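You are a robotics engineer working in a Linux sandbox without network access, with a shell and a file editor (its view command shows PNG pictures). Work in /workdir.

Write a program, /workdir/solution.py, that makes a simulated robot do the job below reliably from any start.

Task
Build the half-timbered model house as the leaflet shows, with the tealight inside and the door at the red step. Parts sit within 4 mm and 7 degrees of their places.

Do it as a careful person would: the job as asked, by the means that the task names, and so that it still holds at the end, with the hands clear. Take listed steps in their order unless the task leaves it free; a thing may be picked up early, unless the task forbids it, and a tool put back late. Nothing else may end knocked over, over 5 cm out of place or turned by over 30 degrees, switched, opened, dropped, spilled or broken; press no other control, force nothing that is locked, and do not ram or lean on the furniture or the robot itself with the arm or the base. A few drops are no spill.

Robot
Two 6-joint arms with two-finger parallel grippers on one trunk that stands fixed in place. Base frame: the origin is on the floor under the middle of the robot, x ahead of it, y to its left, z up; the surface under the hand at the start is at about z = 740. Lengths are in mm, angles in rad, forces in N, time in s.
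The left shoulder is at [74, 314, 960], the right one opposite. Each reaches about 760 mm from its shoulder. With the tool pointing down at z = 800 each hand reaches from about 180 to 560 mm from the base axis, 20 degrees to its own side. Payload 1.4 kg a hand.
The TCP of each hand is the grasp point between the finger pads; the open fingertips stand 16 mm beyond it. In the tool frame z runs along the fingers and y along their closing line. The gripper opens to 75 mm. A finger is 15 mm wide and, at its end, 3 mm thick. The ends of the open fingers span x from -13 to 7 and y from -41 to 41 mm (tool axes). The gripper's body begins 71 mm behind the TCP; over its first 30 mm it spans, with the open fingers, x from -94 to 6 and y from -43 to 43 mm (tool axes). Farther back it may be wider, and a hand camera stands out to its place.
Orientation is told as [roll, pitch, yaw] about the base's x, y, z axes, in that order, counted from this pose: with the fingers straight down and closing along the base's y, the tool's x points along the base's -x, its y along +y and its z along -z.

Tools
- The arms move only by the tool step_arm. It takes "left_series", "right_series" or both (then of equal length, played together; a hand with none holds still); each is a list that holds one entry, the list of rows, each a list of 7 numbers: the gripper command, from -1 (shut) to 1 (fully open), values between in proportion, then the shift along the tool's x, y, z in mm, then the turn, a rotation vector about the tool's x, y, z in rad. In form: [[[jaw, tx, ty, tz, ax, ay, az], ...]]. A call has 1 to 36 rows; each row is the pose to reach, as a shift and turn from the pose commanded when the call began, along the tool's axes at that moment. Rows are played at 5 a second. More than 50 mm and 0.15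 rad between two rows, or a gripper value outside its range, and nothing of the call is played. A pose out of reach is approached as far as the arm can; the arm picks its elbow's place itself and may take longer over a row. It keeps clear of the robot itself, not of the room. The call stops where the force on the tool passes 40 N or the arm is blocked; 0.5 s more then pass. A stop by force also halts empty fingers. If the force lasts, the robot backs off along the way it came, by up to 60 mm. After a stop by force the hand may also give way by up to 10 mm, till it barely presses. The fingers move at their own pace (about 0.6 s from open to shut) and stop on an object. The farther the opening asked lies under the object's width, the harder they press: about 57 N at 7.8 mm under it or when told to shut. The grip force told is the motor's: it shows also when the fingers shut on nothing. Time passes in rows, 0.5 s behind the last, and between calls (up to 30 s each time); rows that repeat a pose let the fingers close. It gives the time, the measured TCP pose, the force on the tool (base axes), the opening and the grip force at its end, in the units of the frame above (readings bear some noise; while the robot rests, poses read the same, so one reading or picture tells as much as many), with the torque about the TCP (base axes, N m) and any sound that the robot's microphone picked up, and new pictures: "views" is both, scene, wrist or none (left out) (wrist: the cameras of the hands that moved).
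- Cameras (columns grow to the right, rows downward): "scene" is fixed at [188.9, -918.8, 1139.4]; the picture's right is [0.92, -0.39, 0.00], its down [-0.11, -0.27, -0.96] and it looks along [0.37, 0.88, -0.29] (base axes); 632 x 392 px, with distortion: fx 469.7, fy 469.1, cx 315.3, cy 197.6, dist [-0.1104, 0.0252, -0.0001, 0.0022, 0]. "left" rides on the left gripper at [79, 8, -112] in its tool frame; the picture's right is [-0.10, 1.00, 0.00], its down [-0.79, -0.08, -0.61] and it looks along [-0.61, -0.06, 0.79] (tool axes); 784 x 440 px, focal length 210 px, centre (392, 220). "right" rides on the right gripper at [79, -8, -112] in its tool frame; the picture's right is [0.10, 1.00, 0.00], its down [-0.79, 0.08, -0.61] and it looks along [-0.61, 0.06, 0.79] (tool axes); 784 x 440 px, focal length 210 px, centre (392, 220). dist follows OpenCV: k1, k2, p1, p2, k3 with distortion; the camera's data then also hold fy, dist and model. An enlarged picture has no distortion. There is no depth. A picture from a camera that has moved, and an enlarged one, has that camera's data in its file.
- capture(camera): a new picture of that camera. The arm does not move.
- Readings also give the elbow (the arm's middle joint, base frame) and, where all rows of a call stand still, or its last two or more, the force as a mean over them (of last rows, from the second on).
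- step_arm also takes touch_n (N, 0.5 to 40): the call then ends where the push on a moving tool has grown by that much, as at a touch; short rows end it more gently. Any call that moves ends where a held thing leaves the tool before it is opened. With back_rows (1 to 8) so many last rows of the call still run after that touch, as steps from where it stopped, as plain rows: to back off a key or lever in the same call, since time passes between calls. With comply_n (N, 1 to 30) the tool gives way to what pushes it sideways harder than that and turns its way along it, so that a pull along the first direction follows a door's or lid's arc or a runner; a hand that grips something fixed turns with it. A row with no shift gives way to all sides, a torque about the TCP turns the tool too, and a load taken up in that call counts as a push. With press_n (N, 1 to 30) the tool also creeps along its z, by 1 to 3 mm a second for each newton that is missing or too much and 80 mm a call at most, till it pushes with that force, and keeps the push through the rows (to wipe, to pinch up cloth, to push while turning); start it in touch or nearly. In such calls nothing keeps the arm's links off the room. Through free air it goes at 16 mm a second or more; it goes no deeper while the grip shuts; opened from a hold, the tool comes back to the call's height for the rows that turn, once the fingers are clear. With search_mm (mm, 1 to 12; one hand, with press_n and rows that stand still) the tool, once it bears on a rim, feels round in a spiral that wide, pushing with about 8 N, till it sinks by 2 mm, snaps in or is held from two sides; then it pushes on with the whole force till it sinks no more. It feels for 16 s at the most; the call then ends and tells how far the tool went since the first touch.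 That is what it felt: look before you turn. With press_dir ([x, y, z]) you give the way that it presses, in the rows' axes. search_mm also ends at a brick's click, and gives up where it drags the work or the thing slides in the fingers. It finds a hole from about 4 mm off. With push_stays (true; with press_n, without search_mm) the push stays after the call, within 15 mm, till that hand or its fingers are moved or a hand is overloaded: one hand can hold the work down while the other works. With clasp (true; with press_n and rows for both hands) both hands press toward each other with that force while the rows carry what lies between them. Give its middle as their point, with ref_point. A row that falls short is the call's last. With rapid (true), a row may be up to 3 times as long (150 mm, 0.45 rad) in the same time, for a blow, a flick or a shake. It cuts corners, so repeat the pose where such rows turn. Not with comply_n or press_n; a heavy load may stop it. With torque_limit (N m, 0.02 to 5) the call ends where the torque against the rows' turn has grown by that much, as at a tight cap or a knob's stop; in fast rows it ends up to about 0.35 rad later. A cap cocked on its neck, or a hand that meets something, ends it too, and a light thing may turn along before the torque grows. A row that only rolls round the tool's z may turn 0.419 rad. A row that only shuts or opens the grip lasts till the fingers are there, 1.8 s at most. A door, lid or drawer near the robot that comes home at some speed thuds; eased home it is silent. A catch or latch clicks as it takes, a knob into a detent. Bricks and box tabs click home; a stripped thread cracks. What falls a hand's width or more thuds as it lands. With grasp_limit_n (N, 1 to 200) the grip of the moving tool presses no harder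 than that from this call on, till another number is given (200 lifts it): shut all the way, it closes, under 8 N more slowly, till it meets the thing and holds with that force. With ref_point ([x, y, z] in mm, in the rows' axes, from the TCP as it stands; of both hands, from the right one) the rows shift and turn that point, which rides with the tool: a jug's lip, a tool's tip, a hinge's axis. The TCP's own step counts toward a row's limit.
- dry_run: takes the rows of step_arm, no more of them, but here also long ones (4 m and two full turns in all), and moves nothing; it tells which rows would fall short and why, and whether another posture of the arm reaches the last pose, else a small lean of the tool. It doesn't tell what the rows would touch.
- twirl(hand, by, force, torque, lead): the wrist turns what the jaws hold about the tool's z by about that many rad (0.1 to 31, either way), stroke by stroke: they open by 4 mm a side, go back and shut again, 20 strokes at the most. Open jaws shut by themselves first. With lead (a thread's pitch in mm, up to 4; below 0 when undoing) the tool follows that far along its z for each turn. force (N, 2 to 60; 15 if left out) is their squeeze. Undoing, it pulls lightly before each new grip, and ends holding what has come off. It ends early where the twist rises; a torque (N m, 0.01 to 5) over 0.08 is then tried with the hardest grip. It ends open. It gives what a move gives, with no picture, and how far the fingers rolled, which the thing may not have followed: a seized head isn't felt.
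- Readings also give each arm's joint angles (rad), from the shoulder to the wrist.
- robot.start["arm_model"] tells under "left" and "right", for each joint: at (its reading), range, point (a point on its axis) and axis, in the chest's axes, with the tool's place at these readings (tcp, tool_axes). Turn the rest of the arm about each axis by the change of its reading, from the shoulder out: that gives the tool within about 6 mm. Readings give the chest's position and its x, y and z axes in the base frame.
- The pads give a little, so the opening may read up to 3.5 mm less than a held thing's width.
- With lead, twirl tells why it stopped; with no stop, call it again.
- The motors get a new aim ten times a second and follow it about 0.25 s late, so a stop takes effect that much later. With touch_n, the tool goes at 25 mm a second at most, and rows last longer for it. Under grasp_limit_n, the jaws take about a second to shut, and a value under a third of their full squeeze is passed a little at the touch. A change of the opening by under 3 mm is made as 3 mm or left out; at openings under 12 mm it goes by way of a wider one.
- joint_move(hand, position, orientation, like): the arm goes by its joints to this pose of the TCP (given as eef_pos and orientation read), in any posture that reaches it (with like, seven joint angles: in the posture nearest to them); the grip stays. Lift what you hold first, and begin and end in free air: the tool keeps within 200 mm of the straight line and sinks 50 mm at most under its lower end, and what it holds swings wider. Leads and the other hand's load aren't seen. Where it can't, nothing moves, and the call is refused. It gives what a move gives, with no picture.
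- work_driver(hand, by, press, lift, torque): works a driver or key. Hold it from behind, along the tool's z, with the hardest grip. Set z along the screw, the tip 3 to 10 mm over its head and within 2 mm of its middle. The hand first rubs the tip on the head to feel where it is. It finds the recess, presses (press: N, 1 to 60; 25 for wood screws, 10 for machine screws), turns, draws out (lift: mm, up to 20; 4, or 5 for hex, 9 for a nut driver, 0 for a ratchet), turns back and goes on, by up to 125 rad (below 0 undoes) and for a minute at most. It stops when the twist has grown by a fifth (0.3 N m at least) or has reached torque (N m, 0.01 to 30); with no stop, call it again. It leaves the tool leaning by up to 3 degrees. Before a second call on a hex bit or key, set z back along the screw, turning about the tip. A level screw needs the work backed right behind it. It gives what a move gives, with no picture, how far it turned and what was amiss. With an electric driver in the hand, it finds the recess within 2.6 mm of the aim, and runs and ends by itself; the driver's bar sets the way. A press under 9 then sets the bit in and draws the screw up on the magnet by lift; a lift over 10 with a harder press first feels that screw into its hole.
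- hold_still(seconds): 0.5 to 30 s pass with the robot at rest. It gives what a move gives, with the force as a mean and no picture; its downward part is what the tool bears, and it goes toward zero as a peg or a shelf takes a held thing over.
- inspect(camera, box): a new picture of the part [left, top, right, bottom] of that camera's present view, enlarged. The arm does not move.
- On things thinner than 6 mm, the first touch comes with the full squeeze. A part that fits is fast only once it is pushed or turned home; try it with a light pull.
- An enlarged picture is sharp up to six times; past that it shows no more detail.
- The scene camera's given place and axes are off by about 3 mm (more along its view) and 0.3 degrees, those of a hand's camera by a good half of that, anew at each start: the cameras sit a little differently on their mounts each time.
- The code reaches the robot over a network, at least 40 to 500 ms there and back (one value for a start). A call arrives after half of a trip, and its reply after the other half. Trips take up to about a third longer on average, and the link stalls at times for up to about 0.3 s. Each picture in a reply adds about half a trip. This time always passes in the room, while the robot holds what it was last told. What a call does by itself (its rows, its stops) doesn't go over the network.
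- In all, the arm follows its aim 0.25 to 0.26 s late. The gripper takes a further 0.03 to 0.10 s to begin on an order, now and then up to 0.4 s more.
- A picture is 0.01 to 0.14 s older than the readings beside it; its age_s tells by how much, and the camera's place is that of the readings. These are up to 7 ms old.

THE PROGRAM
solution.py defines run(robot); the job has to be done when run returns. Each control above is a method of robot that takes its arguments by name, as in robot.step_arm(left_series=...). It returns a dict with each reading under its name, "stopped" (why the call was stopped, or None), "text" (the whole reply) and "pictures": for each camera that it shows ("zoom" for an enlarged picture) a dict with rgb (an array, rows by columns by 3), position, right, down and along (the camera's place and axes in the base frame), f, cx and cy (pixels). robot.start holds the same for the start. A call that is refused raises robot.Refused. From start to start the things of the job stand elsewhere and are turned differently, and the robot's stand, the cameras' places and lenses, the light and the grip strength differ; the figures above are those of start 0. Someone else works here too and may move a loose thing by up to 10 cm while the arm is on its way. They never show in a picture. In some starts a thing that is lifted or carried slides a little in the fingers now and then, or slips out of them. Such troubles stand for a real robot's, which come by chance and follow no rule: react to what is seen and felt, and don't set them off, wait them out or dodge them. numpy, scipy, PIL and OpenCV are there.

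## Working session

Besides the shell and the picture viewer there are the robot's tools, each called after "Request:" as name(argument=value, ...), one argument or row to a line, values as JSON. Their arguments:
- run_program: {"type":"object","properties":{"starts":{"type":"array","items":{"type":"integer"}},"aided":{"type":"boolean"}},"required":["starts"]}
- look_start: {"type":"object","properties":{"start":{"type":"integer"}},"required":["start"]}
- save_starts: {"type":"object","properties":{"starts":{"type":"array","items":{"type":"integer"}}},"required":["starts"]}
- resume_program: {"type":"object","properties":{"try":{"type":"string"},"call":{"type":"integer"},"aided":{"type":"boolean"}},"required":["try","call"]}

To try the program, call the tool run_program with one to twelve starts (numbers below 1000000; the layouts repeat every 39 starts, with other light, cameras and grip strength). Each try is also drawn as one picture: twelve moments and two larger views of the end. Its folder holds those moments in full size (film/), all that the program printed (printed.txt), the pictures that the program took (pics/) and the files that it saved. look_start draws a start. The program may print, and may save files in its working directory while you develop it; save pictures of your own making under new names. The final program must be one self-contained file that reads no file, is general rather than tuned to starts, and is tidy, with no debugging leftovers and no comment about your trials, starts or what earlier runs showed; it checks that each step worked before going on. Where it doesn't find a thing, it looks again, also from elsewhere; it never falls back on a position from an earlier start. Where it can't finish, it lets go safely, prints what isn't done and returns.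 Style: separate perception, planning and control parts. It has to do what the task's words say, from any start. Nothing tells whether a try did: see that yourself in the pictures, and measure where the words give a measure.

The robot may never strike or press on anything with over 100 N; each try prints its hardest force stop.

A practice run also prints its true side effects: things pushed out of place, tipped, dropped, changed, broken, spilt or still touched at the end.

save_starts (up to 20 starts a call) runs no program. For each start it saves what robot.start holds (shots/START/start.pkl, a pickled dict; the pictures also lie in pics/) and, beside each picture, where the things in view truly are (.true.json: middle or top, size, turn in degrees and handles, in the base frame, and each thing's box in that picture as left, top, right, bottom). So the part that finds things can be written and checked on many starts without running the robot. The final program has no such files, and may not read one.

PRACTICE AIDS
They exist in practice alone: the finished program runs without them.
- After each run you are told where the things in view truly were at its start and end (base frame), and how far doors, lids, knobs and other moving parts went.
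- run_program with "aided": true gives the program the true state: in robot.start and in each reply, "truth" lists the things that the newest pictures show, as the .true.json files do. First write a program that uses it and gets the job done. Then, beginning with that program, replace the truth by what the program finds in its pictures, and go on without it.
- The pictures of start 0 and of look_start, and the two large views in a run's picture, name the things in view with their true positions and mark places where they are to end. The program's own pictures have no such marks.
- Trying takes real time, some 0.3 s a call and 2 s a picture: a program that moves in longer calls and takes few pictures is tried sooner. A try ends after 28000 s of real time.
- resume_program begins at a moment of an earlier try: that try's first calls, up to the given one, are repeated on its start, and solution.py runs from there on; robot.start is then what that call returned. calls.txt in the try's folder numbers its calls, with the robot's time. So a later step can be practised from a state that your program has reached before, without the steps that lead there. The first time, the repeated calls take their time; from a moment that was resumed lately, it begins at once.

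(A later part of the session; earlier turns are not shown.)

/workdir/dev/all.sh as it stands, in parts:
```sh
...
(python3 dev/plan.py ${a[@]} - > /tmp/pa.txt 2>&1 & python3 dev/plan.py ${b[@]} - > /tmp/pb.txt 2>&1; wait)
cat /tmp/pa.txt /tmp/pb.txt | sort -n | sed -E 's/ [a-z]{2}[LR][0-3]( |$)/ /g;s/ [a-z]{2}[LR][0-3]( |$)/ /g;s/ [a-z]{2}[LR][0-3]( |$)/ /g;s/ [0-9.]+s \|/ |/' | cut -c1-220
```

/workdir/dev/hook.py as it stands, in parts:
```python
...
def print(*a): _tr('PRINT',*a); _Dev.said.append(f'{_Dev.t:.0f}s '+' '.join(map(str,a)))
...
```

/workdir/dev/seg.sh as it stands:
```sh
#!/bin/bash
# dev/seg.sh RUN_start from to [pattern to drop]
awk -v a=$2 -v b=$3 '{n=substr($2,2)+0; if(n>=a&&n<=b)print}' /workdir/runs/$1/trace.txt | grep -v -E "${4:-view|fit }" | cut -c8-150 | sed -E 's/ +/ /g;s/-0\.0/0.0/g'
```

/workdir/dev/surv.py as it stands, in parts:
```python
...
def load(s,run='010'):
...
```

Request:
run_program(
  starts=[40,41,42,44,45,46,47,48,50,51,52],
  aided=true,
)

```text
start 40: the program ran to its end; ended at 1272 s after 676 calls; force stops 0; side effects: none; picture: runs/018_start40/film.png
truly, at the start (base frame, mm): house plinth middle [468.0, 72.0, 754.0], turned -84.0 degrees; electric tealight middle [673.0, 76.0, 756.0], turned -119.0 degrees; corner post middle [361.0, 526.0, 803.0], turned -1.0 degrees; corner post middle [413.0, 525.0, 803.0], turned -91.0 degrees; corner post middle [465.0, 524.0, 803.0], turned -1.0 degrees; corner post middle [360.0, 474.0, 803.0], turned -91.0 degrees; wall post middle [412.0, 473.0, 797.0], turned -1.0 degrees; wall post middle [464.0, 472.0, 797.0], turned -91.0 degrees; door panel middle [373.0, 369.0, 783.0], turned -96.0 degrees; window panel middle [363.0, 262.0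, 783.0], turned -96.0 degrees; plaster panel middle [419.0, 364.0, 783.0], turned -96.0 degrees; plaster panel middle [408.0, 257.0, 783.0], turned -96.0 degrees; brick panel middle [465.0, 360.0, 783.0], turned -96.0 degrees; brick panel middle [454.0, 252.0, 783.0], turned -96.0 degrees; timber frame middle [268.0, -121.0, 747.0], turned -6.0 degrees; house gable middle [387.0, -313.0, 777.0], turned 90.0 degrees
truly, at the end (base frame, mm): house plinth middle [358.0, 69.0, 754.0], turned -12.0 degrees; corner post middle [276.0, 39.0, 810.0], turned -12.0 degrees; corner post middle [422.0, 9.0, 810.0], turned 78.0 degrees; corner post middle [294.0, 128.0, 810.0], turned -102.0 degrees; corner post middle [441.0, 97.0, 810.0], turned 169.0 degrees; wall post middle [349.0, 24.0, 804.0], turned -11.0 degrees; wall post middle [367.0, 112.0, 804.0], turned 168.0 degrees; door panel middle [313.0, 32.0, 803.0], turned 169.0 degrees; window panel middle [386.0, 16.0, 803.0], turned -12.0 degrees; plaster panel middle [404.0, 105.0, 803.0], turned 169.0 degrees; plaster panel middle [330.0, 120.0, 803.0], turned -11.0 degrees; brick panel middle [432.0, 53.0, 803.0], turned 79.0 degrees; brick panel middle [285.0, 83.0, 803.0], turned -101.0 degrees; timber frame middle [359.0, 68.0, 849.0], turned -12.0 degrees; house gable middle [431.0, 53.0, 894.0], turned 168.0 degrees; house gable middle [284.0, 83.0, 894.0], turned 169.0 degrees
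built 20 t 1272 pics 238 cpu 198 1006s gable has shifted in the fingers. | 1272s The house is built.

start 41: the program ran to its end; ended at 1093 s after 573 calls; force stops 0; side effects: none; picture: runs/018_start41/film.png
truly, at the start (base frame, mm): house plinth middle [451.0, 59.0, 754.0], turned -31.0 degrees; electric tealight middle [651.0, 208.0, 756.0], turned -125.0 degrees; corner post middle [443.0, 518.0, 803.0], turned -3.0 degrees; corner post middle [495.0, 515.0, 803.0], turned -93.0 degrees; corner post middle [547.0, 513.0, 803.0], turned -3.0 degrees; corner post middle [440.0, 466.0, 803.0], turned -93.0 degrees; wall post middle [492.0, 463.0, 797.0], turned -3.0 degrees; wall post middle [544.0, 461.0, 797.0], turned -93.0 degrees; door panel middle [455.0, 362.0, 783.0], turned -86.0 degrees; window panel middle [462.0, 254.0, 783.0], turned -86.0 degrees; plaster panel middle [501.0, 365.0, 783.0], turned -86.0 degrees; plaster panel middle [508.0, 257.0, 783.0], turned -86.0 degrees; brick panel middle [547.0, 368.0, 783.0], turned -86.0 degrees; brick panel middle [554.0, 260.0, 783.0], turned -86.0 degrees; timber frame middle [477.0, -200.0, 747.0], turned -126.0 degrees; house gable middle [435.0, -397.0, 777.0], turned -106.0 degrees
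truly, at the end (base frame, mm): house plinth middle [389.0, 81.0, 754.0], turned -22.0 degrees; corner post middle [476.0, 96.0, 810.0], turned 158.0 degrees; corner post middle [337.0, 151.0, 810.0], turned -111.0 degrees; corner post middle [303.0, 67.0, 810.0], turned -22.0 degrees; corner post middle [443.0, 12.0, 810.0], turned 68.0 degrees; wall post middle [406.0, 123.0, 804.0], turned -22.0 degrees; wall post middle [373.0, 39.0, 804.0], turned 158.0 degrees; door panel middle [339.0, 53.0, 803.0], turned 158.0 degrees; window panel middle [408.0, 25.0, 803.0], turned -22.0 degrees; plaster panel middle [372.0, 137.0, 803.0], turned 158.0 degrees; plaster panel middle [441.0, 109.0, 803.0], turned -21.0 degrees; brick panel middle [320.0, 110.0, 803.0], turned 69.0 degrees; timber frame middle [390.0, 81.0, 849.0], turned -22.0 degrees; house gable middle [461.0, 54.0, 894.0], turned -22.0 degrees; house gable middle [790.0, -305.0, 777.0], turned 167.0 degrees; ridge beam middle [680.0, 61.0, 758.0], turned 84.0 degrees
built 15 t 1093 pics 190 cpu 138 e is no way to build the gable in. | 1085s Setback: there is no way to build the gable in. | 1085s Setback: there is no way to build the gable in. | 1085s Setback: there is no way to build the gable in. | 1085s Setback: there is no way to build the gable in. | 1093s Not built in: gable, ridge beam, roof half, roof half, chimney.

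start 42: the program ran to its end; ended at 1590 s after 739 calls; force stops 0; side effects: none; picture: runs/018_start42/film.png
truly, at the start (base frame, mm): house plinth middle [420.0, 5.0, 754.0], turned -84.0 degrees; electric tealight middle [670.0, 74.0, 756.0], turned -133.0 degrees; corner post middle [281.0, 412.0, 803.0], turned -16.0 degrees; corner post middle [331.0, 398.0, 803.0], turned -106.0 degrees; corner post middle [381.0, 384.0, 803.0], turned -16.0 degrees; corner post middle [267.0, 362.0, 803.0], turned -106.0 degrees; wall post middle [317.0, 348.0, 797.0], turned -16.0 degrees; wall post middle [367.0, 334.0, 797.0], turned -106.0 degrees; door panel middle [454.0, 294.0, 783.0], turned -92.0 degrees; window panel middle [451.0, 186.0, 783.0], turned -92.0 degrees; plaster panel middle [500.0, 293.0, 783.0], turned -92.0 degrees; plaster panel middle [497.0, 185.0, 783.0], turned -92.0 degrees; brick panel middle [546.0, 291.0, 783.0], turned -92.0 degrees; brick panel middle [543.0, 183.0, 783.0], turned -92.0 degrees; timber frame middle [418.0, -215.0, 747.0], turned 33.0 degrees; house gable middle [391.0, -388.0, 777.0], turned -44.0 degrees
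truly, at the end (base frame, mm): house plinth middle [332.0, 35.0, 754.0], turned -72.0 degrees; electric tealight middle [333.0, 35.0, 780.0], turned 155.0 degrees; corner post middle [313.0, -50.0, 810.0], turned 18.0 degrees; corner post middle [399.0, -22.0, 810.0], turned 108.0 degrees; corner post middle [352.0, 121.0, 810.0], turned -162.0 degrees; corner post middle [266.0, 92.0, 810.0], turned -74.0 degrees; wall post middle [290.0, 21.0, 804.0], turned -72.0 degrees; wall post middle [375.0, 49.0, 804.0], turned -72.0 degrees; door panel middle [278.0, 56.0, 803.0], turned 108.0 degrees; window panel middle [301.0, -14.0, 803.0], turned -72.0 degrees; plaster panel middle [364.0, 84.0, 803.0], turned -72.0 degrees; plaster panel middle [387.0, 13.0, 803.0], turned -72.0 degrees; brick panel middle [309.0, 106.0, 803.0], turned -162.0 degrees; brick panel middle [357.0, -36.0, 803.0], turned 18.0 degrees; timber frame middle [333.0, 35.0, 850.0], turned 108.0 degrees; house gable middle [310.0, 106.0, 894.0], turned -72.0 degrees
built 18 t 1590 pics 305 cpu 311 back: there is no way to build the roof half in. | 1553s Setback: there is no way to build the roof half in. | 1553s Setback: there is no way to build the roof half in. | 1553s Setback: there is no way to build the roof half in. | 1553s Setback: there is no way to build the roof half in. | 1590s Not built in: roof half, chimney.

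start 44: the program ran to its end; ended at 1489 s after 725 calls; force stops 0; side effects: none; picture: runs/018_start44/film.png
truly, at the start (base frame, mm): house plinth middle [353.0, 11.0, 754.0], turned 72.0 degrees; electric tealight middle [500.0, 72.0, 756.0], turned -165.0 degrees; corner post middle [275.0, 458.0, 803.0], turned -11.0 degrees; corner post middle [325.0, 448.0, 803.0], turned -101.0 degrees; corner post middle [376.0, 438.0, 803.0], turned -11.0 degrees; corner post middle [264.0, 407.0, 803.0], turned -101.0 degrees; wall post middle [315.0, 397.0, 797.0], turned -11.0 degrees; wall post middle [366.0, 387.0, 797.0], turned -101.0 degrees; door panel middle [445.0, 313.0, 783.0], turned -92.0 degrees; window panel middle [442.0, 205.0, 783.0], turned -92.0 degrees; plaster panel middle [491.0, 312.0, 783.0], turned -92.0 degrees; plaster panel middle [488.0, 204.0, 783.0], turned -92.0 degrees; brick panel middle [537.0, 310.0, 783.0], turned -92.0 degrees; brick panel middle [534.0, 202.0, 783.0], turned -92.0 degrees; timber frame middle [340.0, -253.0, 747.0], turned -14.0 degrees; house gable middle [444.0, -388.0, 777.0], turned -93.0 degrees
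truly, at the end (base frame, mm): house plinth middle [329.0, 15.0, 754.0], turned 10.0 degrees; electric tealight middle [329.0, 15.0, 780.0], turned -144.0 degrees; corner post middle [263.0, -43.0, 810.0], turned 11.0 degrees; corner post middle [411.0, -16.0, 810.0], turned 100.0 degrees; corner post middle [247.0, 46.0, 810.0], turned -79.0 degrees; corner post middle [395.0, 73.0, 810.0], turned -170.0 degrees; wall post middle [337.0, -29.0, 804.0], turned 10.0 degrees; wall post middle [321.0, 59.0, 804.0], turned -170.0 degrees; door panel middle [300.0, -35.0, 803.0], turned 10.0 degrees; window panel middle [374.0, -22.0, 803.0], turned 10.0 degrees; plaster panel middle [284.0, 52.0, 803.0], turned 10.0 degrees; plaster panel middle [358.0, 66.0, 803.0], turned 10.0 degrees; brick panel middle [255.0, 1.0, 803.0], turned 100.0 degrees; timber frame middle [329.0, 14.0, 849.0], turned 11.0 degrees; house gable middle [403.0, 28.0, 894.0], turned 11.0 degrees; house gable middle [256.0, 1.0, 894.0], turned 11.0 degrees
built 20 t 1489 pics 256 cpu 210 1290s roof half stands 4.3 mm and 2 degrees off. | 1394s roof half stands 6.4 mm and 2 degrees off. | 1489s The house is built.

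start 45: the program ran to its end; ended at 1081 s after 561 calls; force stops 0; side effects: none; picture: runs/018_start45/film.png
truly, at the start (base frame, mm): house plinth middle [436.0, 19.0, 754.0], turned -95.0 degrees; electric tealight middle [681.0, 3.0, 756.0], turned -149.0 degrees; corner post middle [323.0, 472.0, 803.0], turned -4.0 degrees; corner post middle [374.0, 469.0, 803.0], turned -94.0 degrees; corner post middle [426.0, 465.0, 803.0], turned -4.0 degrees; corner post middle [319.0, 421.0, 803.0], turned -94.0 degrees; wall post middle [371.0, 417.0, 797.0], turned -4.0 degrees; wall post middle [422.0, 413.0, 797.0], turned -94.0 degrees; door panel middle [430.0, 317.0, 783.0], turned -88.0 degrees; window panel middle [434.0, 209.0, 783.0], turned -88.0 degrees; plaster panel middle [476.0, 319.0, 783.0], turned -88.0 degrees; plaster panel middle [480.0, 211.0, 783.0], turned -88.0 degrees; brick panel middle [522.0, 321.0, 783.0], turned -88.0 degrees; brick panel middle [526.0, 213.0, 783.0], turned -88.0 degrees; timber frame middle [306.0, -185.0, 747.0], turned 8.0 degrees; house gable middle [358.0, -366.0, 777.0], turned 25.0 degrees
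truly, at the end (base frame, mm): house plinth middle [321.0, 79.0, 754.0], turned -76.0 degrees; corner post middle [296.0, -5.0, 810.0], turned 14.0 degrees; corner post middle [383.0, 18.0, 810.0], turned 105.0 degrees; corner post middle [258.0, 141.0, 810.0], turned -76.0 degrees; corner post middle [346.0, 163.0, 810.0], turned -163.0 degrees; wall post middle [364.0, 90.0, 804.0], turned -76.0 degrees; wall post middle [277.0, 68.0, 804.0], turned -75.0 degrees; door panel middle [267.0, 104.0, 803.0], turned -76.0 degrees; window panel middle [286.0, 31.0, 803.0], turned -76.0 degrees; plaster panel middle [356.0, 127.0, 803.0], turned -76.0 degrees; plaster panel middle [374.0, 54.0, 803.0], turned -76.0 degrees; brick panel middle [302.0, 152.0, 803.0], turned -167.0 degrees; brick panel middle [340.0, 6.0, 803.0], turned 15.0 degrees; timber frame middle [321.0, 79.0, 849.0], turned -76.0 degrees; house gable middle [303.0, 152.0, 894.0], turned 105.0 degrees; house gable middle [340.0, 7.0, 894.0], turned 105.0 degrees
built 18 t 1081 pics 202 cpu 226 back: there is no way to build the roof half in. | 1045s Setback: there is no way to build the roof half in. | 1045s Setback: there is no way to build the roof half in. | 1045s Setback: there is no way to build the roof half in. | 1045s Setback: there is no way to build the roof half in. | 1081s Not built in: roof half, chimney.

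start 46: the program ran to its end; ended at 673 s after 371 calls; force stops 0; side effects: none; picture: runs/018_start46/film.png
truly, at the start (base frame, mm): house plinth middle [436.0, -87.0, 754.0], turned 26.0 degrees; electric tealight middle [668.0, -28.0, 756.0], turned 111.0 degrees; corner post middle [348.0, 378.0, 803.0], turned -9.0 degrees; corner post middle [400.0, 370.0, 803.0], turned -99.0 degrees; corner post middle [451.0, 362.0, 803.0], turned -9.0 degrees; corner post middle [340.0, 327.0, 803.0], turned -99.0 degrees; wall post middle [391.0, 319.0, 797.0], turned -9.0 degrees; wall post middle [442.0, 310.0, 797.0], turned -99.0 degrees; door panel middle [465.0, 202.0, 783.0], turned -93.0 degrees; window panel middle [459.0, 94.0, 783.0], turned -93.0 degrees; plaster panel middle [511.0, 199.0, 783.0], turned -93.0 degrees; plaster panel middle [505.0, 92.0, 783.0], turned -93.0 degrees; brick panel middle [557.0, 197.0, 783.0], turned -93.0 degrees; brick panel middle [551.0, 89.0, 783.0], turned -93.0 degrees; timber frame middle [317.0, -319.0, 747.0], turned 60.0 degrees; house gable middle [619.0, -368.0, 777.0], turned 9.0 degrees
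truly, at the end (base frame, mm): house plinth middle [354.0, -87.0, 754.0], turned 6.0 degrees; electric tealight middle [355.0, -87.0, 780.0], turned 166.0 degrees; corner post middle [275.0, -50.0, 810.0], turned -84.0 degrees; corner post middle [434.0, -124.0, 810.0], turned 96.0 degrees; corner post middle [284.0, -139.0, 810.0], turned 6.0 degrees; corner post middle [424.0, -35.0, 810.0], turned -174.0 degrees; wall post middle [349.0, -42.0, 804.0], turned 6.0 degrees; wall post middle [358.0, -131.0, 804.0], turned -174.0 degrees; door panel middle [465.0, 202.0, 783.0], turned -93.0 degrees; window panel middle [459.0, 94.0, 783.0], turned -93.0 degrees; plaster panel middle [312.0, -46.0, 803.0], turned 6.0 degrees; plaster panel middle [387.0, -39.0, 803.0], turned 6.0 degrees; brick panel middle [279.0, -95.0, 803.0], turned -84.0 degrees; brick panel middle [551.0, 89.0, 783.0], turned -93.0 degrees; timber frame middle [317.0, -319.0, 747.0], turned 60.0 degrees; house gable middle [619.0, -368.0, 777.0], turned 9.0 degrees
built 10 t 673 pics 122 cpu 95 | 658s right arm stopped: out of reach. | 660s right arm stopped: out of reach. | 662s right arm stopped: out of reach. | 663s right arm stopped: out of reach. | 665s right arm stopped: out of reach. | 673s Not built in: brick panel, window panel, door panel, timber frame, gable, gable, ridge beam, roof half, roof half, chimney.

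start 47: the program ran to its end; ended at 610 s after 353 calls; force stops 0; side effects: none; picture: runs/018_start47/film.png
truly, at the start (base frame, mm): house plinth middle [379.0, -22.0, 754.0], turned 16.0 degrees; electric tealight middle [646.0, -2.0, 756.0], turned 65.0 degrees; corner post middle [421.0, 437.0, 803.0], turned -15.0 degrees; corner post middle [472.0, 424.0, 803.0], turned -105.0 degrees; corner post middle [522.0, 410.0, 803.0], turned -15.0 degrees; corner post middle [408.0, 387.0, 803.0], turned -105.0 degrees; wall post middle [458.0, 373.0, 797.0], turned -15.0 degrees; wall post middle [508.0, 360.0, 797.0], turned -105.0 degrees; door panel middle [424.0, 259.0, 783.0], turned -85.0 degrees; window panel middle [434.0, 152.0, 783.0], turned -85.0 degrees; plaster panel middle [470.0, 264.0, 783.0], turned -85.0 degrees; plaster panel middle [480.0, 156.0, 783.0], turned -85.0 degrees; brick panel middle [516.0, 268.0, 783.0], turned -85.0 degrees; brick panel middle [525.0, 160.0, 783.0], turned -85.0 degrees; timber frame middle [364.0, -269.0, 747.0], turned -158.0 degrees; house gable middle [368.0, -398.0, 777.0], turned -101.0 degrees
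truly, at the end (base frame, mm): house plinth middle [323.0, -44.0, 754.0], turned -1.0 degrees; electric tealight middle [324.0, -45.0, 780.0], turned 7.0 degrees; corner post middle [247.0, -88.0, 810.0], turned -1.0 degrees; corner post middle [397.0, -91.0, 810.0], turned 89.0 degrees; corner post middle [249.0, 2.0, 810.0], turned -90.0 degrees; corner post middle [399.0, -1.0, 810.0], turned 179.0 degrees; wall post middle [324.0, 0.0, 804.0], turned 178.0 degrees; wall post middle [322.0, -90.0, 804.0], turned 179.0 degrees; door panel middle [424.0, 259.0, 783.0], turned -85.0 degrees; window panel middle [434.0, 152.0, 783.0], turned -85.0 degrees; plaster panel middle [286.0, 1.0, 803.0], turned -2.0 degrees; plaster panel middle [362.0, -1.0, 803.0], turned -1.0 degrees; brick panel middle [248.0, -44.0, 803.0], turned -91.0 degrees; brick panel middle [526.0, 160.0, 783.0], turned -85.0 degrees; timber frame middle [364.0, -269.0, 747.0], turned -158.0 degrees; house gable middle [368.0, -398.0, 777.0], turned -101.0 degrees
built 10 t 610 pics 118 cpu 92 each. | 604s right arm stopped: out of reach. | 606s right arm stopped: out of reach. | 608s right arm stopped: out of reach. | 608s left arm has no clear way. | 610s right arm stopped: out of reach. | 610s Not built in: brick panel, window panel, door panel, timber frame, gable, gable, ridge beam, roof half, roof half, chimney.

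start 48: the program ran to its end; ended at 997 s after 591 calls; force stops 0; side effects: none; picture: runs/018_start48/film.png
truly, at the start (base frame, mm): house plinth middle [431.0, 122.0, 754.0], turned -8.0 degrees; electric tealight middle [663.0, 247.0, 756.0], turned 86.0 degrees; corner post middle [399.0, 570.0, 803.0], turned -14.0 degrees; corner post middle [449.0, 558.0, 803.0], turned -104.0 degrees; corner post middle [500.0, 545.0, 803.0], turned -14.0 degrees; corner post middle [386.0, 520.0, 803.0], turned -104.0 degrees; wall post middle [437.0, 507.0, 797.0], turned -14.0 degrees; wall post middle [487.0, 495.0, 797.0], turned -104.0 degrees; door panel middle [441.0, 394.0, 783.0], turned -85.0 degrees; window panel middle [450.0, 286.0, 783.0], turned -85.0 degrees; plaster panel middle [487.0, 398.0, 783.0], turned -85.0 degrees; plaster panel middle [496.0, 290.0, 783.0], turned -85.0 degrees; brick panel middle [533.0, 402.0, 783.0], turned -85.0 degrees; brick panel middle [542.0, 294.0, 783.0], turned -85.0 degrees; timber frame middle [444.0, -172.0, 747.0], turned -81.0 degrees; house gable middle [731.0, -113.0, 777.0], turned -2.0 degrees
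truly, at the end (base frame, mm): house plinth middle [409.0, 123.0, 754.0], turned -4.0 degrees; corner post middle [330.0, 84.0, 810.0], turned -4.0 degrees; corner post middle [487.0, 162.0, 810.0], turned 176.0 degrees; corner post middle [337.0, 174.0, 810.0], turned -95.0 degrees; corner post middle [480.0, 72.0, 810.0], turned 86.0 degrees; wall post middle [412.0, 168.0, 804.0], turned 176.0 degrees; wall post middle [405.0, 78.0, 804.0], turned 175.0 degrees; door panel middle [368.0, 82.0, 803.0], turned 176.0 degrees; window panel middle [443.0, 75.0, 803.0], turned -5.0 degrees; plaster panel middle [374.0, 170.0, 803.0], turned 176.0 degrees; plaster panel middle [449.0, 165.0, 803.0], turned -4.0 degrees; brick panel middle [333.0, 129.0, 803.0], turned 86.0 degrees; timber frame middle [408.0, 124.0, 849.0], turned -4.0 degrees; house gable middle [484.0, 117.0, 894.0], turned -4.0 degrees; house gable middle [334.0, 129.0, 894.0], turned -4.0 degrees; ridge beam middle [409.0, 123.0, 936.0], turned 175.0 degrees
built 20 t 997 pics 226 cpu 164 62s tealight isn't where it was. | 79s plinth isn't where it was. | 811s ridge beam isn't where it was. | 824s plinth isn't where it was. | 911s roof half isn't where it was. | 997s The house is built.

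start 50: the program ran to its end; ended at 1989 s after 1022 calls; force stops 0; side effects: none; picture: runs/018_start50/film.png
truly, at the start (base frame, mm): house plinth middle [371.0, -45.0, 754.0], turned 108.0 degrees; electric tealight middle [519.0, 39.0, 756.0], turned 5.0 degrees; corner post middle [394.0, 406.0, 803.0], turned 14.0 degrees; corner post middle [445.0, 418.0, 803.0], turned -76.0 degrees; corner post middle [495.0, 431.0, 803.0], turned 14.0 degrees; corner post middle [407.0, 355.0, 803.0], turned -76.0 degrees; wall post middle [457.0, 368.0, 797.0], turned 14.0 degrees; wall post middle [508.0, 380.0, 797.0], turned -76.0 degrees; door panel middle [449.0, 260.0, 783.0], turned -88.0 degrees; window panel middle [452.0, 152.0, 783.0], turned -88.0 degrees; plaster panel middle [495.0, 262.0, 783.0], turned -88.0 degrees; plaster panel middle [498.0, 154.0, 783.0], turned -88.0 degrees; brick panel middle [541.0, 263.0, 783.0], turned -88.0 degrees; brick panel middle [544.0, 155.0, 783.0], turned -88.0 degrees; timber frame middle [505.0, -270.0, 747.0], turned -90.0 degrees; house gable middle [360.0, -335.0, 777.0], turned -139.0 degrees
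truly, at the end (base frame, mm): house plinth middle [328.0, 58.0, 754.0], turned 112.0 degrees; electric tealight middle [328.0, 57.0, 780.0], turned -14.0 degrees; corner post middle [313.0, -29.0, 810.0], turned 22.0 degrees; corner post middle [397.0, 4.0, 810.0], turned 112.0 degrees; corner post middle [259.0, 111.0, 810.0], turned -69.0 degrees; corner post middle [343.0, 144.0, 810.0], turned -159.0 degrees; wall post middle [370.0, 74.0, 804.0], turned -69.0 degrees; wall post middle [286.0, 41.0, 804.0], turned 111.0 degrees; door panel middle [384.0, 39.0, 803.0], turned -69.0 degrees; window panel middle [356.0, 108.0, 803.0], turned -69.0 degrees; plaster panel middle [273.0, 76.0, 803.0], turned -69.0 degrees; plaster panel middle [300.0, 7.0, 803.0], turned -70.0 degrees; brick panel middle [301.0, 127.0, 803.0], turned 22.0 degrees; brick panel middle [355.0, -12.0, 803.0], turned 22.0 degrees; timber frame middle [328.0, 58.0, 849.0], turned -69.0 degrees; house gable middle [301.0, 128.0, 894.0], turned -69.0 degrees
built 20 t 1989 pics 299 cpu 341 d the roof half in. | 1740s Setback: there is no way to build the roof half in. | 1740s Setback: there is no way to build the roof half in. | 1740s Setback: there is no way to build the roof half in. | 1859s roof half stands 5.5 mm and 2 degrees off. | 1902s roof half stands 12.5 mm and 9 degrees off. | 1989s The house is built.

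start 51: the program ran to its end; ended at 1548 s after 780 calls; force stops 0; side effects: none; picture: runs/018_start51/film.png
truly, at the start (base frame, mm): house plinth middle [345.0, 2.0, 754.0], turned -108.0 degrees; electric tealight middle [554.0, 79.0, 756.0], turned 176.0 degrees; corner post middle [337.0, 472.0, 803.0], turned -2.0 degrees; corner post middle [389.0, 470.0, 803.0], turned -92.0 degrees; corner post middle [441.0, 467.0, 803.0], turned -2.0 degrees; corner post middle [335.0, 420.0, 803.0], turned -92.0 degrees; wall post middle [387.0, 418.0, 797.0], turned -2.0 degrees; wall post middle [438.0, 415.0, 797.0], turned -92.0 degrees; door panel middle [406.0, 311.0, 783.0], turned -93.0 degrees; window panel middle [400.0, 203.0, 783.0], turned -93.0 degrees; plaster panel middle [452.0, 308.0, 783.0], turned -93.0 degrees; plaster panel middle [446.0, 201.0, 783.0], turned -93.0 degrees; brick panel middle [498.0, 306.0, 783.0], turned -93.0 degrees; brick panel middle [492.0, 198.0, 783.0], turned -93.0 degrees; timber frame middle [443.0, -264.0, 747.0], turned -1.0 degrees; house gable middle [359.0, -422.0, 777.0], turned 97.0 degrees
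truly, at the end (base frame, mm): house plinth middle [319.0, 27.0, 754.0], turned -180.0 degrees; electric tealight middle [320.0, 27.0, 780.0], turned 0.0 degrees; corner post middle [244.0, 71.0, 810.0], turned -90.0 degrees; corner post middle [394.0, -19.0, 810.0], turned 90.0 degrees; corner post middle [245.0, -19.0, 810.0], turned 0.0 degrees; corner post middle [394.0, 71.0, 810.0], turned -179.0 degrees; wall post middle [319.0, 71.0, 804.0], turned 0.0 degrees; wall post middle [319.0, -19.0, 804.0], turned 180.0 degrees; door panel middle [357.0, 71.0, 803.0], turned -180.0 degrees; window panel middle [281.0, 71.0, 803.0], turned 0.0 degrees; plaster panel middle [282.0, -19.0, 803.0], turned -180.0 degrees; plaster panel middle [356.0, -19.0, 803.0], turned 0.0 degrees; brick panel middle [244.0, 26.0, 803.0], turned 90.0 degrees; brick panel middle [395.0, 26.0, 803.0], turned -90.0 degrees; timber frame middle [319.0, 26.0, 849.0], turned 0.0 degrees; house gable middle [245.0, 26.0, 894.0], turned -180.0 degrees
built 20 t 1548 pics 295 cpu 216 331s tealight doesn't go into its place. | 941s brick panel doesn't go into its place. | 1444s roof half isn't where it was. | 1548s The house is built.

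start 52: the program ran to its end; ended at 741 s after 352 calls; force stops 0; side effects: none; picture: runs/018_start52/film.png
truly, at the start (base frame, mm): house plinth middle [353.0, 4.0, 754.0], turned -161.0 degrees; electric tealight middle [590.0, 133.0, 756.0], turned -118.0 degrees; corner post middle [371.0, 490.0, 803.0], turned 14.0 degrees; corner post middle [421.0, 503.0, 803.0], turned -76.0 degrees; corner post middle [472.0, 516.0, 803.0], turned 14.0 degrees; corner post middle [384.0, 440.0, 803.0], turned -76.0 degrees; wall post middle [434.0, 453.0, 797.0], turned 14.0 degrees; wall post middle [485.0, 465.0, 797.0], turned -76.0 degrees; door panel middle [426.0, 307.0, 783.0], turned -93.0 degrees; window panel middle [421.0, 199.0, 783.0], turned -93.0 degrees; plaster panel middle [472.0, 304.0, 783.0], turned -93.0 degrees; plaster panel middle [467.0, 196.0, 783.0], turned -93.0 degrees; brick panel middle [518.0, 302.0, 783.0], turned -93.0 degrees; brick panel middle [513.0, 194.0, 783.0], turned -93.0 degrees; timber frame middle [407.0, -225.0, 747.0], turned 168.0 degrees; house gable middle [664.0, -317.0, 777.0], turned -165.0 degrees
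truly, at the end (base frame, mm): house plinth middle [346.0, -16.0, 754.0], turned -171.0 degrees; electric tealight middle [345.0, -16.0, 780.0], turned -173.0 degrees; corner post middle [278.0, -72.0, 810.0], turned 8.0 degrees; corner post middle [427.0, -49.0, 810.0], turned 99.0 degrees; corner post middle [264.0, 17.0, 810.0], turned -81.0 degrees; corner post middle [413.0, 40.0, 810.0], turned -171.0 degrees; wall post middle [339.0, 29.0, 804.0], turned -171.0 degrees; wall post middle [352.0, -61.0, 804.0], turned -171.0 degrees; door panel middle [423.0, 307.0, 783.0], turned -93.0 degrees; window panel middle [421.0, 199.0, 783.0], turned -93.0 degrees; plaster panel middle [446.0, 269.0, 790.0], turned -99.0 degrees; plaster panel middle [316.0, -67.0, 803.0], turned 9.0 degrees; brick panel middle [518.0, 302.0, 783.0], turned -93.0 degrees; brick panel middle [513.0, 194.0, 783.0], turned -93.0 degrees; timber frame middle [407.0, -225.0, 747.0], turned 168.0 degrees; house gable middle [664.0, -317.0, 777.0], turned -165.0 degrees
built 8 t 740 pics 132 cpu 132 here is no way to build the plaster panel in. | 708s Setback: there is no way to build the plaster panel in. | 708s Setback: there is no way to build the plaster panel in. | 740s Not built in: plaster panel, brick panel, brick panel, window panel, door panel, timber frame, gable, gable, ridge beam, roof half, roof half, chimney.
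```

```bash
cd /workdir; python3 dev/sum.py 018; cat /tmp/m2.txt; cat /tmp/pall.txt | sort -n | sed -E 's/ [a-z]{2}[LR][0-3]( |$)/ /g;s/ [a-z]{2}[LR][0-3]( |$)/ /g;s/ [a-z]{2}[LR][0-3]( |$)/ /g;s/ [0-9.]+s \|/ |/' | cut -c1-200
```

```text
40: spl103% spl77% spl92% spl92% spl58% spl63% tlL cpL2 cpL2 cpL2 cpL wpL2 wpL ppL4 ppL3 bpL4 bpL3 wiL3 doL3 FRL GAR2 GAR !c541 gable has shifted in fingers. GAR2 RIL7 ROR ROL2 CHR !c676 The house is built.

41: spl87% spl (stop blocked)55% tlL cpL cpL2 cpL cpL wpL2 wpL4 ppL3 ppL3 bpL4 bpL5 wiL4 doL3 FRR GAR sGA83% sGA99% sGA96% sGA103% sGA94% ROR> !c572 there is no way to build gable in. !c573 Not built in: gable, ridge beam, roof half

42: spl86% spl85% !c48 tealight isn't where it was. tlL cpL cpL cpL cpL wpL wpL ppL3 ppL4 bpL4 bpL3 wiL3 doL4 FRR GAR !c459 gable isn't where it was. GAR16 !c522 gable doesn't go into its place. GAR16 !c575 gable doesn't go into its place. GAR16 !c628 gable doesn't go into its place. GAR> GAR RIL2 ROR sRO79% sRO95% !c738 there is no way to build roof half in. !c739 Not built in: roof half, chimney.

44: spl96% spl79% spl90% spl57% spl63% spl83% tlL cpL3 cpL2 cpL2 cpL2 wpL2 wpL2 ppL4 ppL4 bpL5 bpL4 wiL4 doL3 FRR GAR2 GAR2 RIR ROR !c630 roof half stands 4.3 mm and 2 degrees off. ROR ROL !c679 roof half stands 6.4 mm and 2 degrees off. ROL CHR !c725 The house is built.

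45: spl69% spl90% spl (stop blocked)81% !c61 tealight isn't where it was. tlL cpL cpL cpL2 cpL wpL wpL ppL4 ppL3 bpL4 bpL3 wiL3 doL3 FRR GAR GAR RIR5 ROR (stop g left the tool; the commanded pose is now the measured one
) !c535 right arm stopped: stopped in row 11 (righ ROR !c560 there is no way to build roof half in. !c561 Not built in: roof half, chimney.

46: spl80% spl (stop blocked)60% spl73% spl56% tlR cpL cpL2 cpL cpL2 wpL2 wpL2 ppL4 ppL5 bpL3 !c350 right arm stopped: out of reach. !c352 right arm stopped: out of reach. !c354 right arm stopped: out of reach. !c356 right arm stopped: out of reach. !c358 right arm stopped: out of reach. !c360 right arm stopped: out of reach. !c362 right arm stopped: out of reach. !c364 right arm stopped: out of reach. !c366 right arm stopped: out of reach. !c368 right arm stopped: out of reach. !c371 Not built in: brick panel, window panel, d

47: spl20% spl (stop blocked)75% tlL3 cpL2 cpL cpL cpL2 wpL wpL2 !c220 right arm stopped: out of reach. !c221 right arm stopped: out of reach. !c222 right arm stopped: out of reach. !c223 right arm stopped: out of reach. ppL4 ppL3 bpL4 !c329 right arm stopped: out of reach. !c331 right arm stopped: out of reach. !c333 right arm stopped: out of reach. !c335 right arm stopped: out of reach. !c337 right arm stopped: out of reach. !c339 right arm stopped: out of reach. !c341 right arm stopped: out of reach. !c343 right arm stopped: out of reach. !c345 right arm stopped: out of reach. !c347 right arm stopped: out of reach. !c347 left arm has no clear way. !c349 right arm stopped: out of reach. !c349 Not built in: brick panel, window panel, d

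48: spl85% !c29 tealight isn't where it was. tlL !c40 plinth isn't where it was. tlL2 cpL2 cpL cpL cpL wpL wpL ppL3 ppL4 bpL3 bpL3 wiL3 doL4 FRR2 GAR GAR2 !c480 ridge beam isn't where it was. RIL !c491 plinth isn't where it was. RIL4 ROL !c540 roof half isn't where it was. ROR CHR2 !c591 The house is built.

50: spl24% spl75% spl90% tlL cpL2 cpL cpL2 cpL wpL wpL ppL3 ppL3 bpL3 bpL3 wiL4 doL3 FRR GAR2 GAR sRI95% sRI89% sRI93% sRI88% sRI88% sRI91% sRI93% sRI88% sRI87% sRI88% sRI91% sRI91% sRI91% sRI88% sRI90% sRI89% sRI93% sRI90% sRI95% sRI96% sRI95% sRI93% sRI92% RIL !c873 ridge beam has shifted in fingers. RIL ROL !c909 there is no way to build roof half in. ROR> ROL2 !c953 roof half stands 5.5 mm and 2 degrees off. ROL !c977 roof half stands 12.5 mm and 9 degrees off ROL2

51: spl77% spl74% spl100% spl92% spl72% spl64% tlL16 !c166 tealight doesn't go into its place. tlL> tlL cpL cpL cpL cpL wpL wpL ppL4 ppL6 bpL18 !c479 brick panel doesn't go into its place. bpL3 bpL3 wiL4 doL3 FRR GAR GAR RIL ROR !c730 roof half isn't where it was. ROL CHR !c780 The house is built.

52: spl52% spl59% tlL2 cpL cpL cpL cpL2 wpL2 wpL ppL (stop g left the tool; the commanded pose is now the measured one
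) !c218 left arm stopped: stopped in row 7 (left h !c252 plaster panel isn't where it was. ppL4 !c317 plaster panel isn't where it was. !c351 there is no way to build plaster panel in. !c352 Not built in: plaster panel, brick panel, 

built 4 t 331 pics 59 cpu 57 | 328s Setback: there is no way to build the corner post in. | 328s Setback: there is no way to build the corner post in. | 331s Not built in: corner post, wall post, wall post, plaster panel, plaster panel, brick panel, brick panel, window panel, door panel, timber frame, gable, gable, ridge beam, roof half, roof half, chimney.
truly on plinth: 4
0: (399,57,151)->(344,89,171) l | plL1 gaR1 riR5 20s
1: (468,72,-84)->(336,54,-9) llrll | plL1 gaR2 29s
2: (449,59,-30)->(362,75,-11) ll | plL1 ga-s ga-s ga-s ga-s ga-s ro>R1 **gable ['(808,-323,-24)']** riL6~45 ro>L1 28s
3: (419,6,-83)->(353,49,-65) lr | plL1 gaR2 ro-s ro-s **roof half ['(672,347,-128)']** chR4~15 31s
4: (456,-27,-85)->(320,72,-94) rrl | ro>L4~15 **tealight ['(635,147,-76)']** plL1 gaR6~45 riL4 roL4~15 57s
5: (356,12,72)->(333,31,6) rlr | plL1 gaR1 roL1!13 50s
6: (436,16,-95)->(309,20,-85) rl | teL4 plL1 gaR6~45 **roof half ['(701,295,-110)']** 20s
7: (437,-89,26)->(323,-71,0) rrr | plL1 gaR4~15 roL2!7 26s
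8: (378,-23,15)->(329,-39,1) r | plL1 gaR0 21s
9: (432,125,-8)->(356,125,-13) l | plL1 gaR7~45 riL4~15 18s
10: (463,-90,-94)->(341,-80,-24) rrlrr | plL1 gaR1 ro-s ro-s ro-s ro-s ro>L8~45!8 44s
11: (373,-45,107)->(321,105,116) rrl | plL1 gaR1 ri-s ri-s ri-s ri-s ri-s ri-s ri-s ri-s ri-s ri-s riL7~45 ro>R1 49s
12: (347,1,-107)->(344,22,179) llrl | plL1 gaR1 roL7~45 22s
13: (356,4,-160)->(323,-30,-176) rl | plL1 gaR5~30 19s
14: (475,-27,-94)->(306,15,-3) llrrlr | plL1 gaR6~45 roL2!7 34s
15: (469,18,-90)->(359,33,-22) [ti][ri]lllr | plL1 gaR0 31s
16: (377,-117,-164)->(355,-49,164) rr | te>R0 plL1 gaR2 riR6~45 **roof half ['(739,153,-88)']** 31s
17: (427,-4,99)->(361,-23,-179) llll | plL1 gaR7~45 riR4 43s
18: (471,110,-89)->(348,158,-51) [ri]lll | plL1 gaR1 ro-s ro-s ro-s roL7~45 53s
19: (315,-31,18)->(320,-32,2) ll | plL1 gaR1 19s
20: (500,-78,-91)->(337,126,-178) rrrrrlrlllll | plL1 brL3~3 ro>L1!8 63s
21: (264,91,-98)->(291,84,-91) r | plL1 gaR5~30 roL7~45 16s
22: (371,-99,-34)->(328,-60,-13) lrrr | plL1 gaR4~30 ro>R1 ro>L7~45!3 26s
23: (464,5,-92)->(358,29,-12) [ri]llrlr | plL1 gaR1 31s
24: (406,153,177)->(318,134,-175) l | plL1 gaR1 ro>L7~30 11s
25: (438,-8,-177)->(311,137,-173) lrlll | plL1 brL1~3 ri-s ri-s ri-s ro>L1 ri-s ri-s ri-s ri-s ri-s ri-s ri-s ri-s ri-s ri-s ri-s 59s
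26: (509,-25,-92)->(320,102,-176) [ti][ri]rrrrlll | ro>L8~45 teL5 plL1 brL1~3 brL2~3 ro>R1 roL0!7 43s
27: (376,51,158)->(312,79,179) l | plL1 gaR5~30 roL6~45 12s
28: (491,8,-96)->(318,87,-66) [ri]rlr | plL1 gaR3~15 ro>R1 roL7~45!3 26s
29: (317,76,-94)->(312,101,-74) ll | plL1 gaR2 ro>R1 ro>L1 19s
30: (382,-65,164)->(341,-46,166) r | plL1 gaR1 riR4~15 ro-s ro-s ro>L5~30!5 26s
31: (461,-16,0)->(388,-39,10) l | te-s te-s ri>R5~30 te-s plL1 gaR1 ro>R1 32s
32: (574,-96,-88)->(320,-61,-90) [ti]rrrrr | ri>R6~45 **tealight ['(763,-45,152)']** plL1 gaR6~30 roR6~45 ro-s roL8~45!12 39s
33: (493,11,-96)->(335,7,-19) [ga][ri]llrlr | plL1 gaR0 ro-s ro-s ro>L7~45 47s
34: (308,-5,152)->(325,-20,-171) lll | plL1 gaR1 roL2!5 18s
35: (431,27,-17)->(359,25,-6) l | plL1 gaR4~15 ro-s ro-s ro-s **roof half ['(712,329,-126)']** chR6~30 30s
36: (409,-52,172)->(339,-40,172) rr | plL1 gaR0 16s
37: (467,76,169)->(381,71,176) [ri]l | plL1 gaR1 ro>L8~45 17s
38: (420,106,-107)->(388,129,-170) lll | plL1 gaR5~15 riL6~45 ro>L1 **chimney ['(0,0,0)']** 19s
```

```bash
cd /workdir && dev/seg.sh 018_start47 205 226 "view|fit |press|work" | head -40; python3 - <<'E'
import pickle,numpy as np
np.set_printoptions(precision=2,suppress=True,linewidth=160)
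for s,ns in ((47,range(195,226)),(46,range(325,353))):
  for c in pickle.load(open(f'/workdir/runs/018_start{s}/calls.pkl','rb')):
    if c['n'] in ns and c.get('side')=='right' or c['n'] in ns and c['name']=='joint_move':
        r=c['reply']; print(s,c['n'],c['name'],'cmd',c.get('command'),'read',c.get('read'),r['right_eef_pos'],r['right_joint angles'], [l for l in r['text'].split('\n') if 'reach' in l])
  for c in pickle.load(open(f'/workdir/runs/018_start{s}/calls.pkl','rb')):
    if 'out of reach' in c['reply'].get('text',''): print(c['n'],c['reply']['text'][:600]); break
E
```

```text
c206 settle miss [0.2 -2.2 0.6] [-0.2 0.0 0.1] sag [-0.2 0.0 1.0]
c216 jaw 38 -> 38.2 grip 0.1
c217 glide miss [-0.7 -1.5 -0.8] w 38.2
c219 DONE wall post [-0.1 0.2 0.0][-0.1 -0.2 0.1]
c219 TAKE plaster panel left (459,276,744 y-82) cost 0.3 lean 20 slack 0 grip [0.0 0.0 62.0] cpu 61
c220 PRINT Setback: the right arm stopped: out of reach.
c220 TAKE plaster panel left (459,276,744 y-82) cost 0.3 lean 20 slack 0 grip [0.0 0.0 62.0] cpu 62
c220 REFUSED joint_move it found no way there; nothing moved
c221 PRINT Setback: the right arm stopped: out of reach.
c221 TAKE plaster panel left (459,276,744 y-82) cost 0.3 lean 20 slack 0 grip [0.0 0.0 62.0] cpu 62
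c221 REFUSED joint_move it found no way there; nothing moved
c222 PRINT Setback: the right arm stopped: out of reach.
c222 TAKE plaster panel left (459,276,744 y-82) cost 0.3 lean 20 slack 0 grip [0.0 0.0 62.0] cpu 63
c222 REFUSED joint_move it found no way there; nothing moved
c223 PRINT Setback: the right arm stopped: out of reach.
c223 TAKE plaster panel left (459,276,744 y-82) cost 0.3 lean 20 slack 0 grip [0.0 0.0 62.0] cpu 63
c223 REFUSED joint_move it found no way there; nothing moved
c224 travel right 4 [310 -313 916] w 75.0
c225 travel left 3 [460 279 856] w 30.2
47 203 step_arm cmd [ 0.99 -0.66  2.4   0.7   1.59  0.93] read [ 0.98 -0.65  2.39  0.71  1.58  0.93] [167.2, -79.2, 985.8] [0.981, -0.654, 0.0, 2.389, 0.721, 1.581, 0.932] []
47 224 step_arm cmd [-0.42  0.27  1.92  1.21  0.97 -0.3 ] read [-0.41  0.27  1.91  1.22  0.97 -0.3 ] [302.3, -313.5, 924.2] [-0.408, 0.267, 0.0, 1.911, 1.225, 0.969, -0.295] []
220 time_s: 398.3
left_eef_pos: [317.6, -96.9, 891.8]
left_orientation: [0.064, -0.232, -1.632]
left_force: [-1.6, 1.2, -0.5]
left_moment: [0.0, -0.02, 0.04]
left_width: 38.2
left_grasp_force: 0.1
left_joint angles: [1.019, 0.761, 0.0, 1.112, 1.04, 1.492, -0.595]
left_elbow: [166.0, 127.9, 1150.9]
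right_eef_pos: [243.8, -133.1, 1114.4]
right_orientation: [0.651, -0.723, -0.18]
right_force: [-0.7, -0.4, -1.5]
right_moment: [0.01, -0.05, -0.05]
right_width: 75.0
right_grasp_force: 0.0
right_joint angles: [0.606, -0.674, 0.0, 1.986, 0.899, 1.513, 0.56]
right_elbow: [-58.9, -382.2, 1166.0]
right hand 
46 325 step_arm cmd [ 1.47 -0.63  2.16  0.9   1.86  0.92] read [ 1.47 -0.62  2.16  0.91  1.86  0.92] [99.0, -58.7, 1038.9] [1.466, -0.621, 0.0, 2.157, 0.913, 1.857, 0.918] []
46 351 joint_move cmd None read None [278.0, -185.7, 1137.1] [0.291, -0.527, 0.0, 1.758, 1.084, 1.354, 0.255] []
350 time_s: 648.1
left_eef_pos: [269.0, -109.9, 886.1]
left_orientation: [0.04, -0.44, -1.517]
left_force: [-0.2, -0.1, -0.3]
left_moment: [-0.01, -0.02, 0.0]
left_width: 24.2
left_grasp_force: 0.0
left_joint angles: [1.084, 0.536, 0.0, 1.532, 0.653, 1.428, -0.394]
left_elbow: [131.9, 163.0, 1186.9]
right_eef_pos: [277.6, -185.4, 1137.3]
right_orientation: [0.463, -0.743, -0.049]
right_force: [1.2, 0.8, 0.8]
right_moment: [0.0, -0.04, -0.07]
right_width: 74.6
right_grasp_force: 0.1
right_joint angles: [0.291, -0.529, 0.0, 1.758, 1.084, 1.349, 0.255]
right_elbow: [-47.8, -332.0, 1188.0]
right hand 
```

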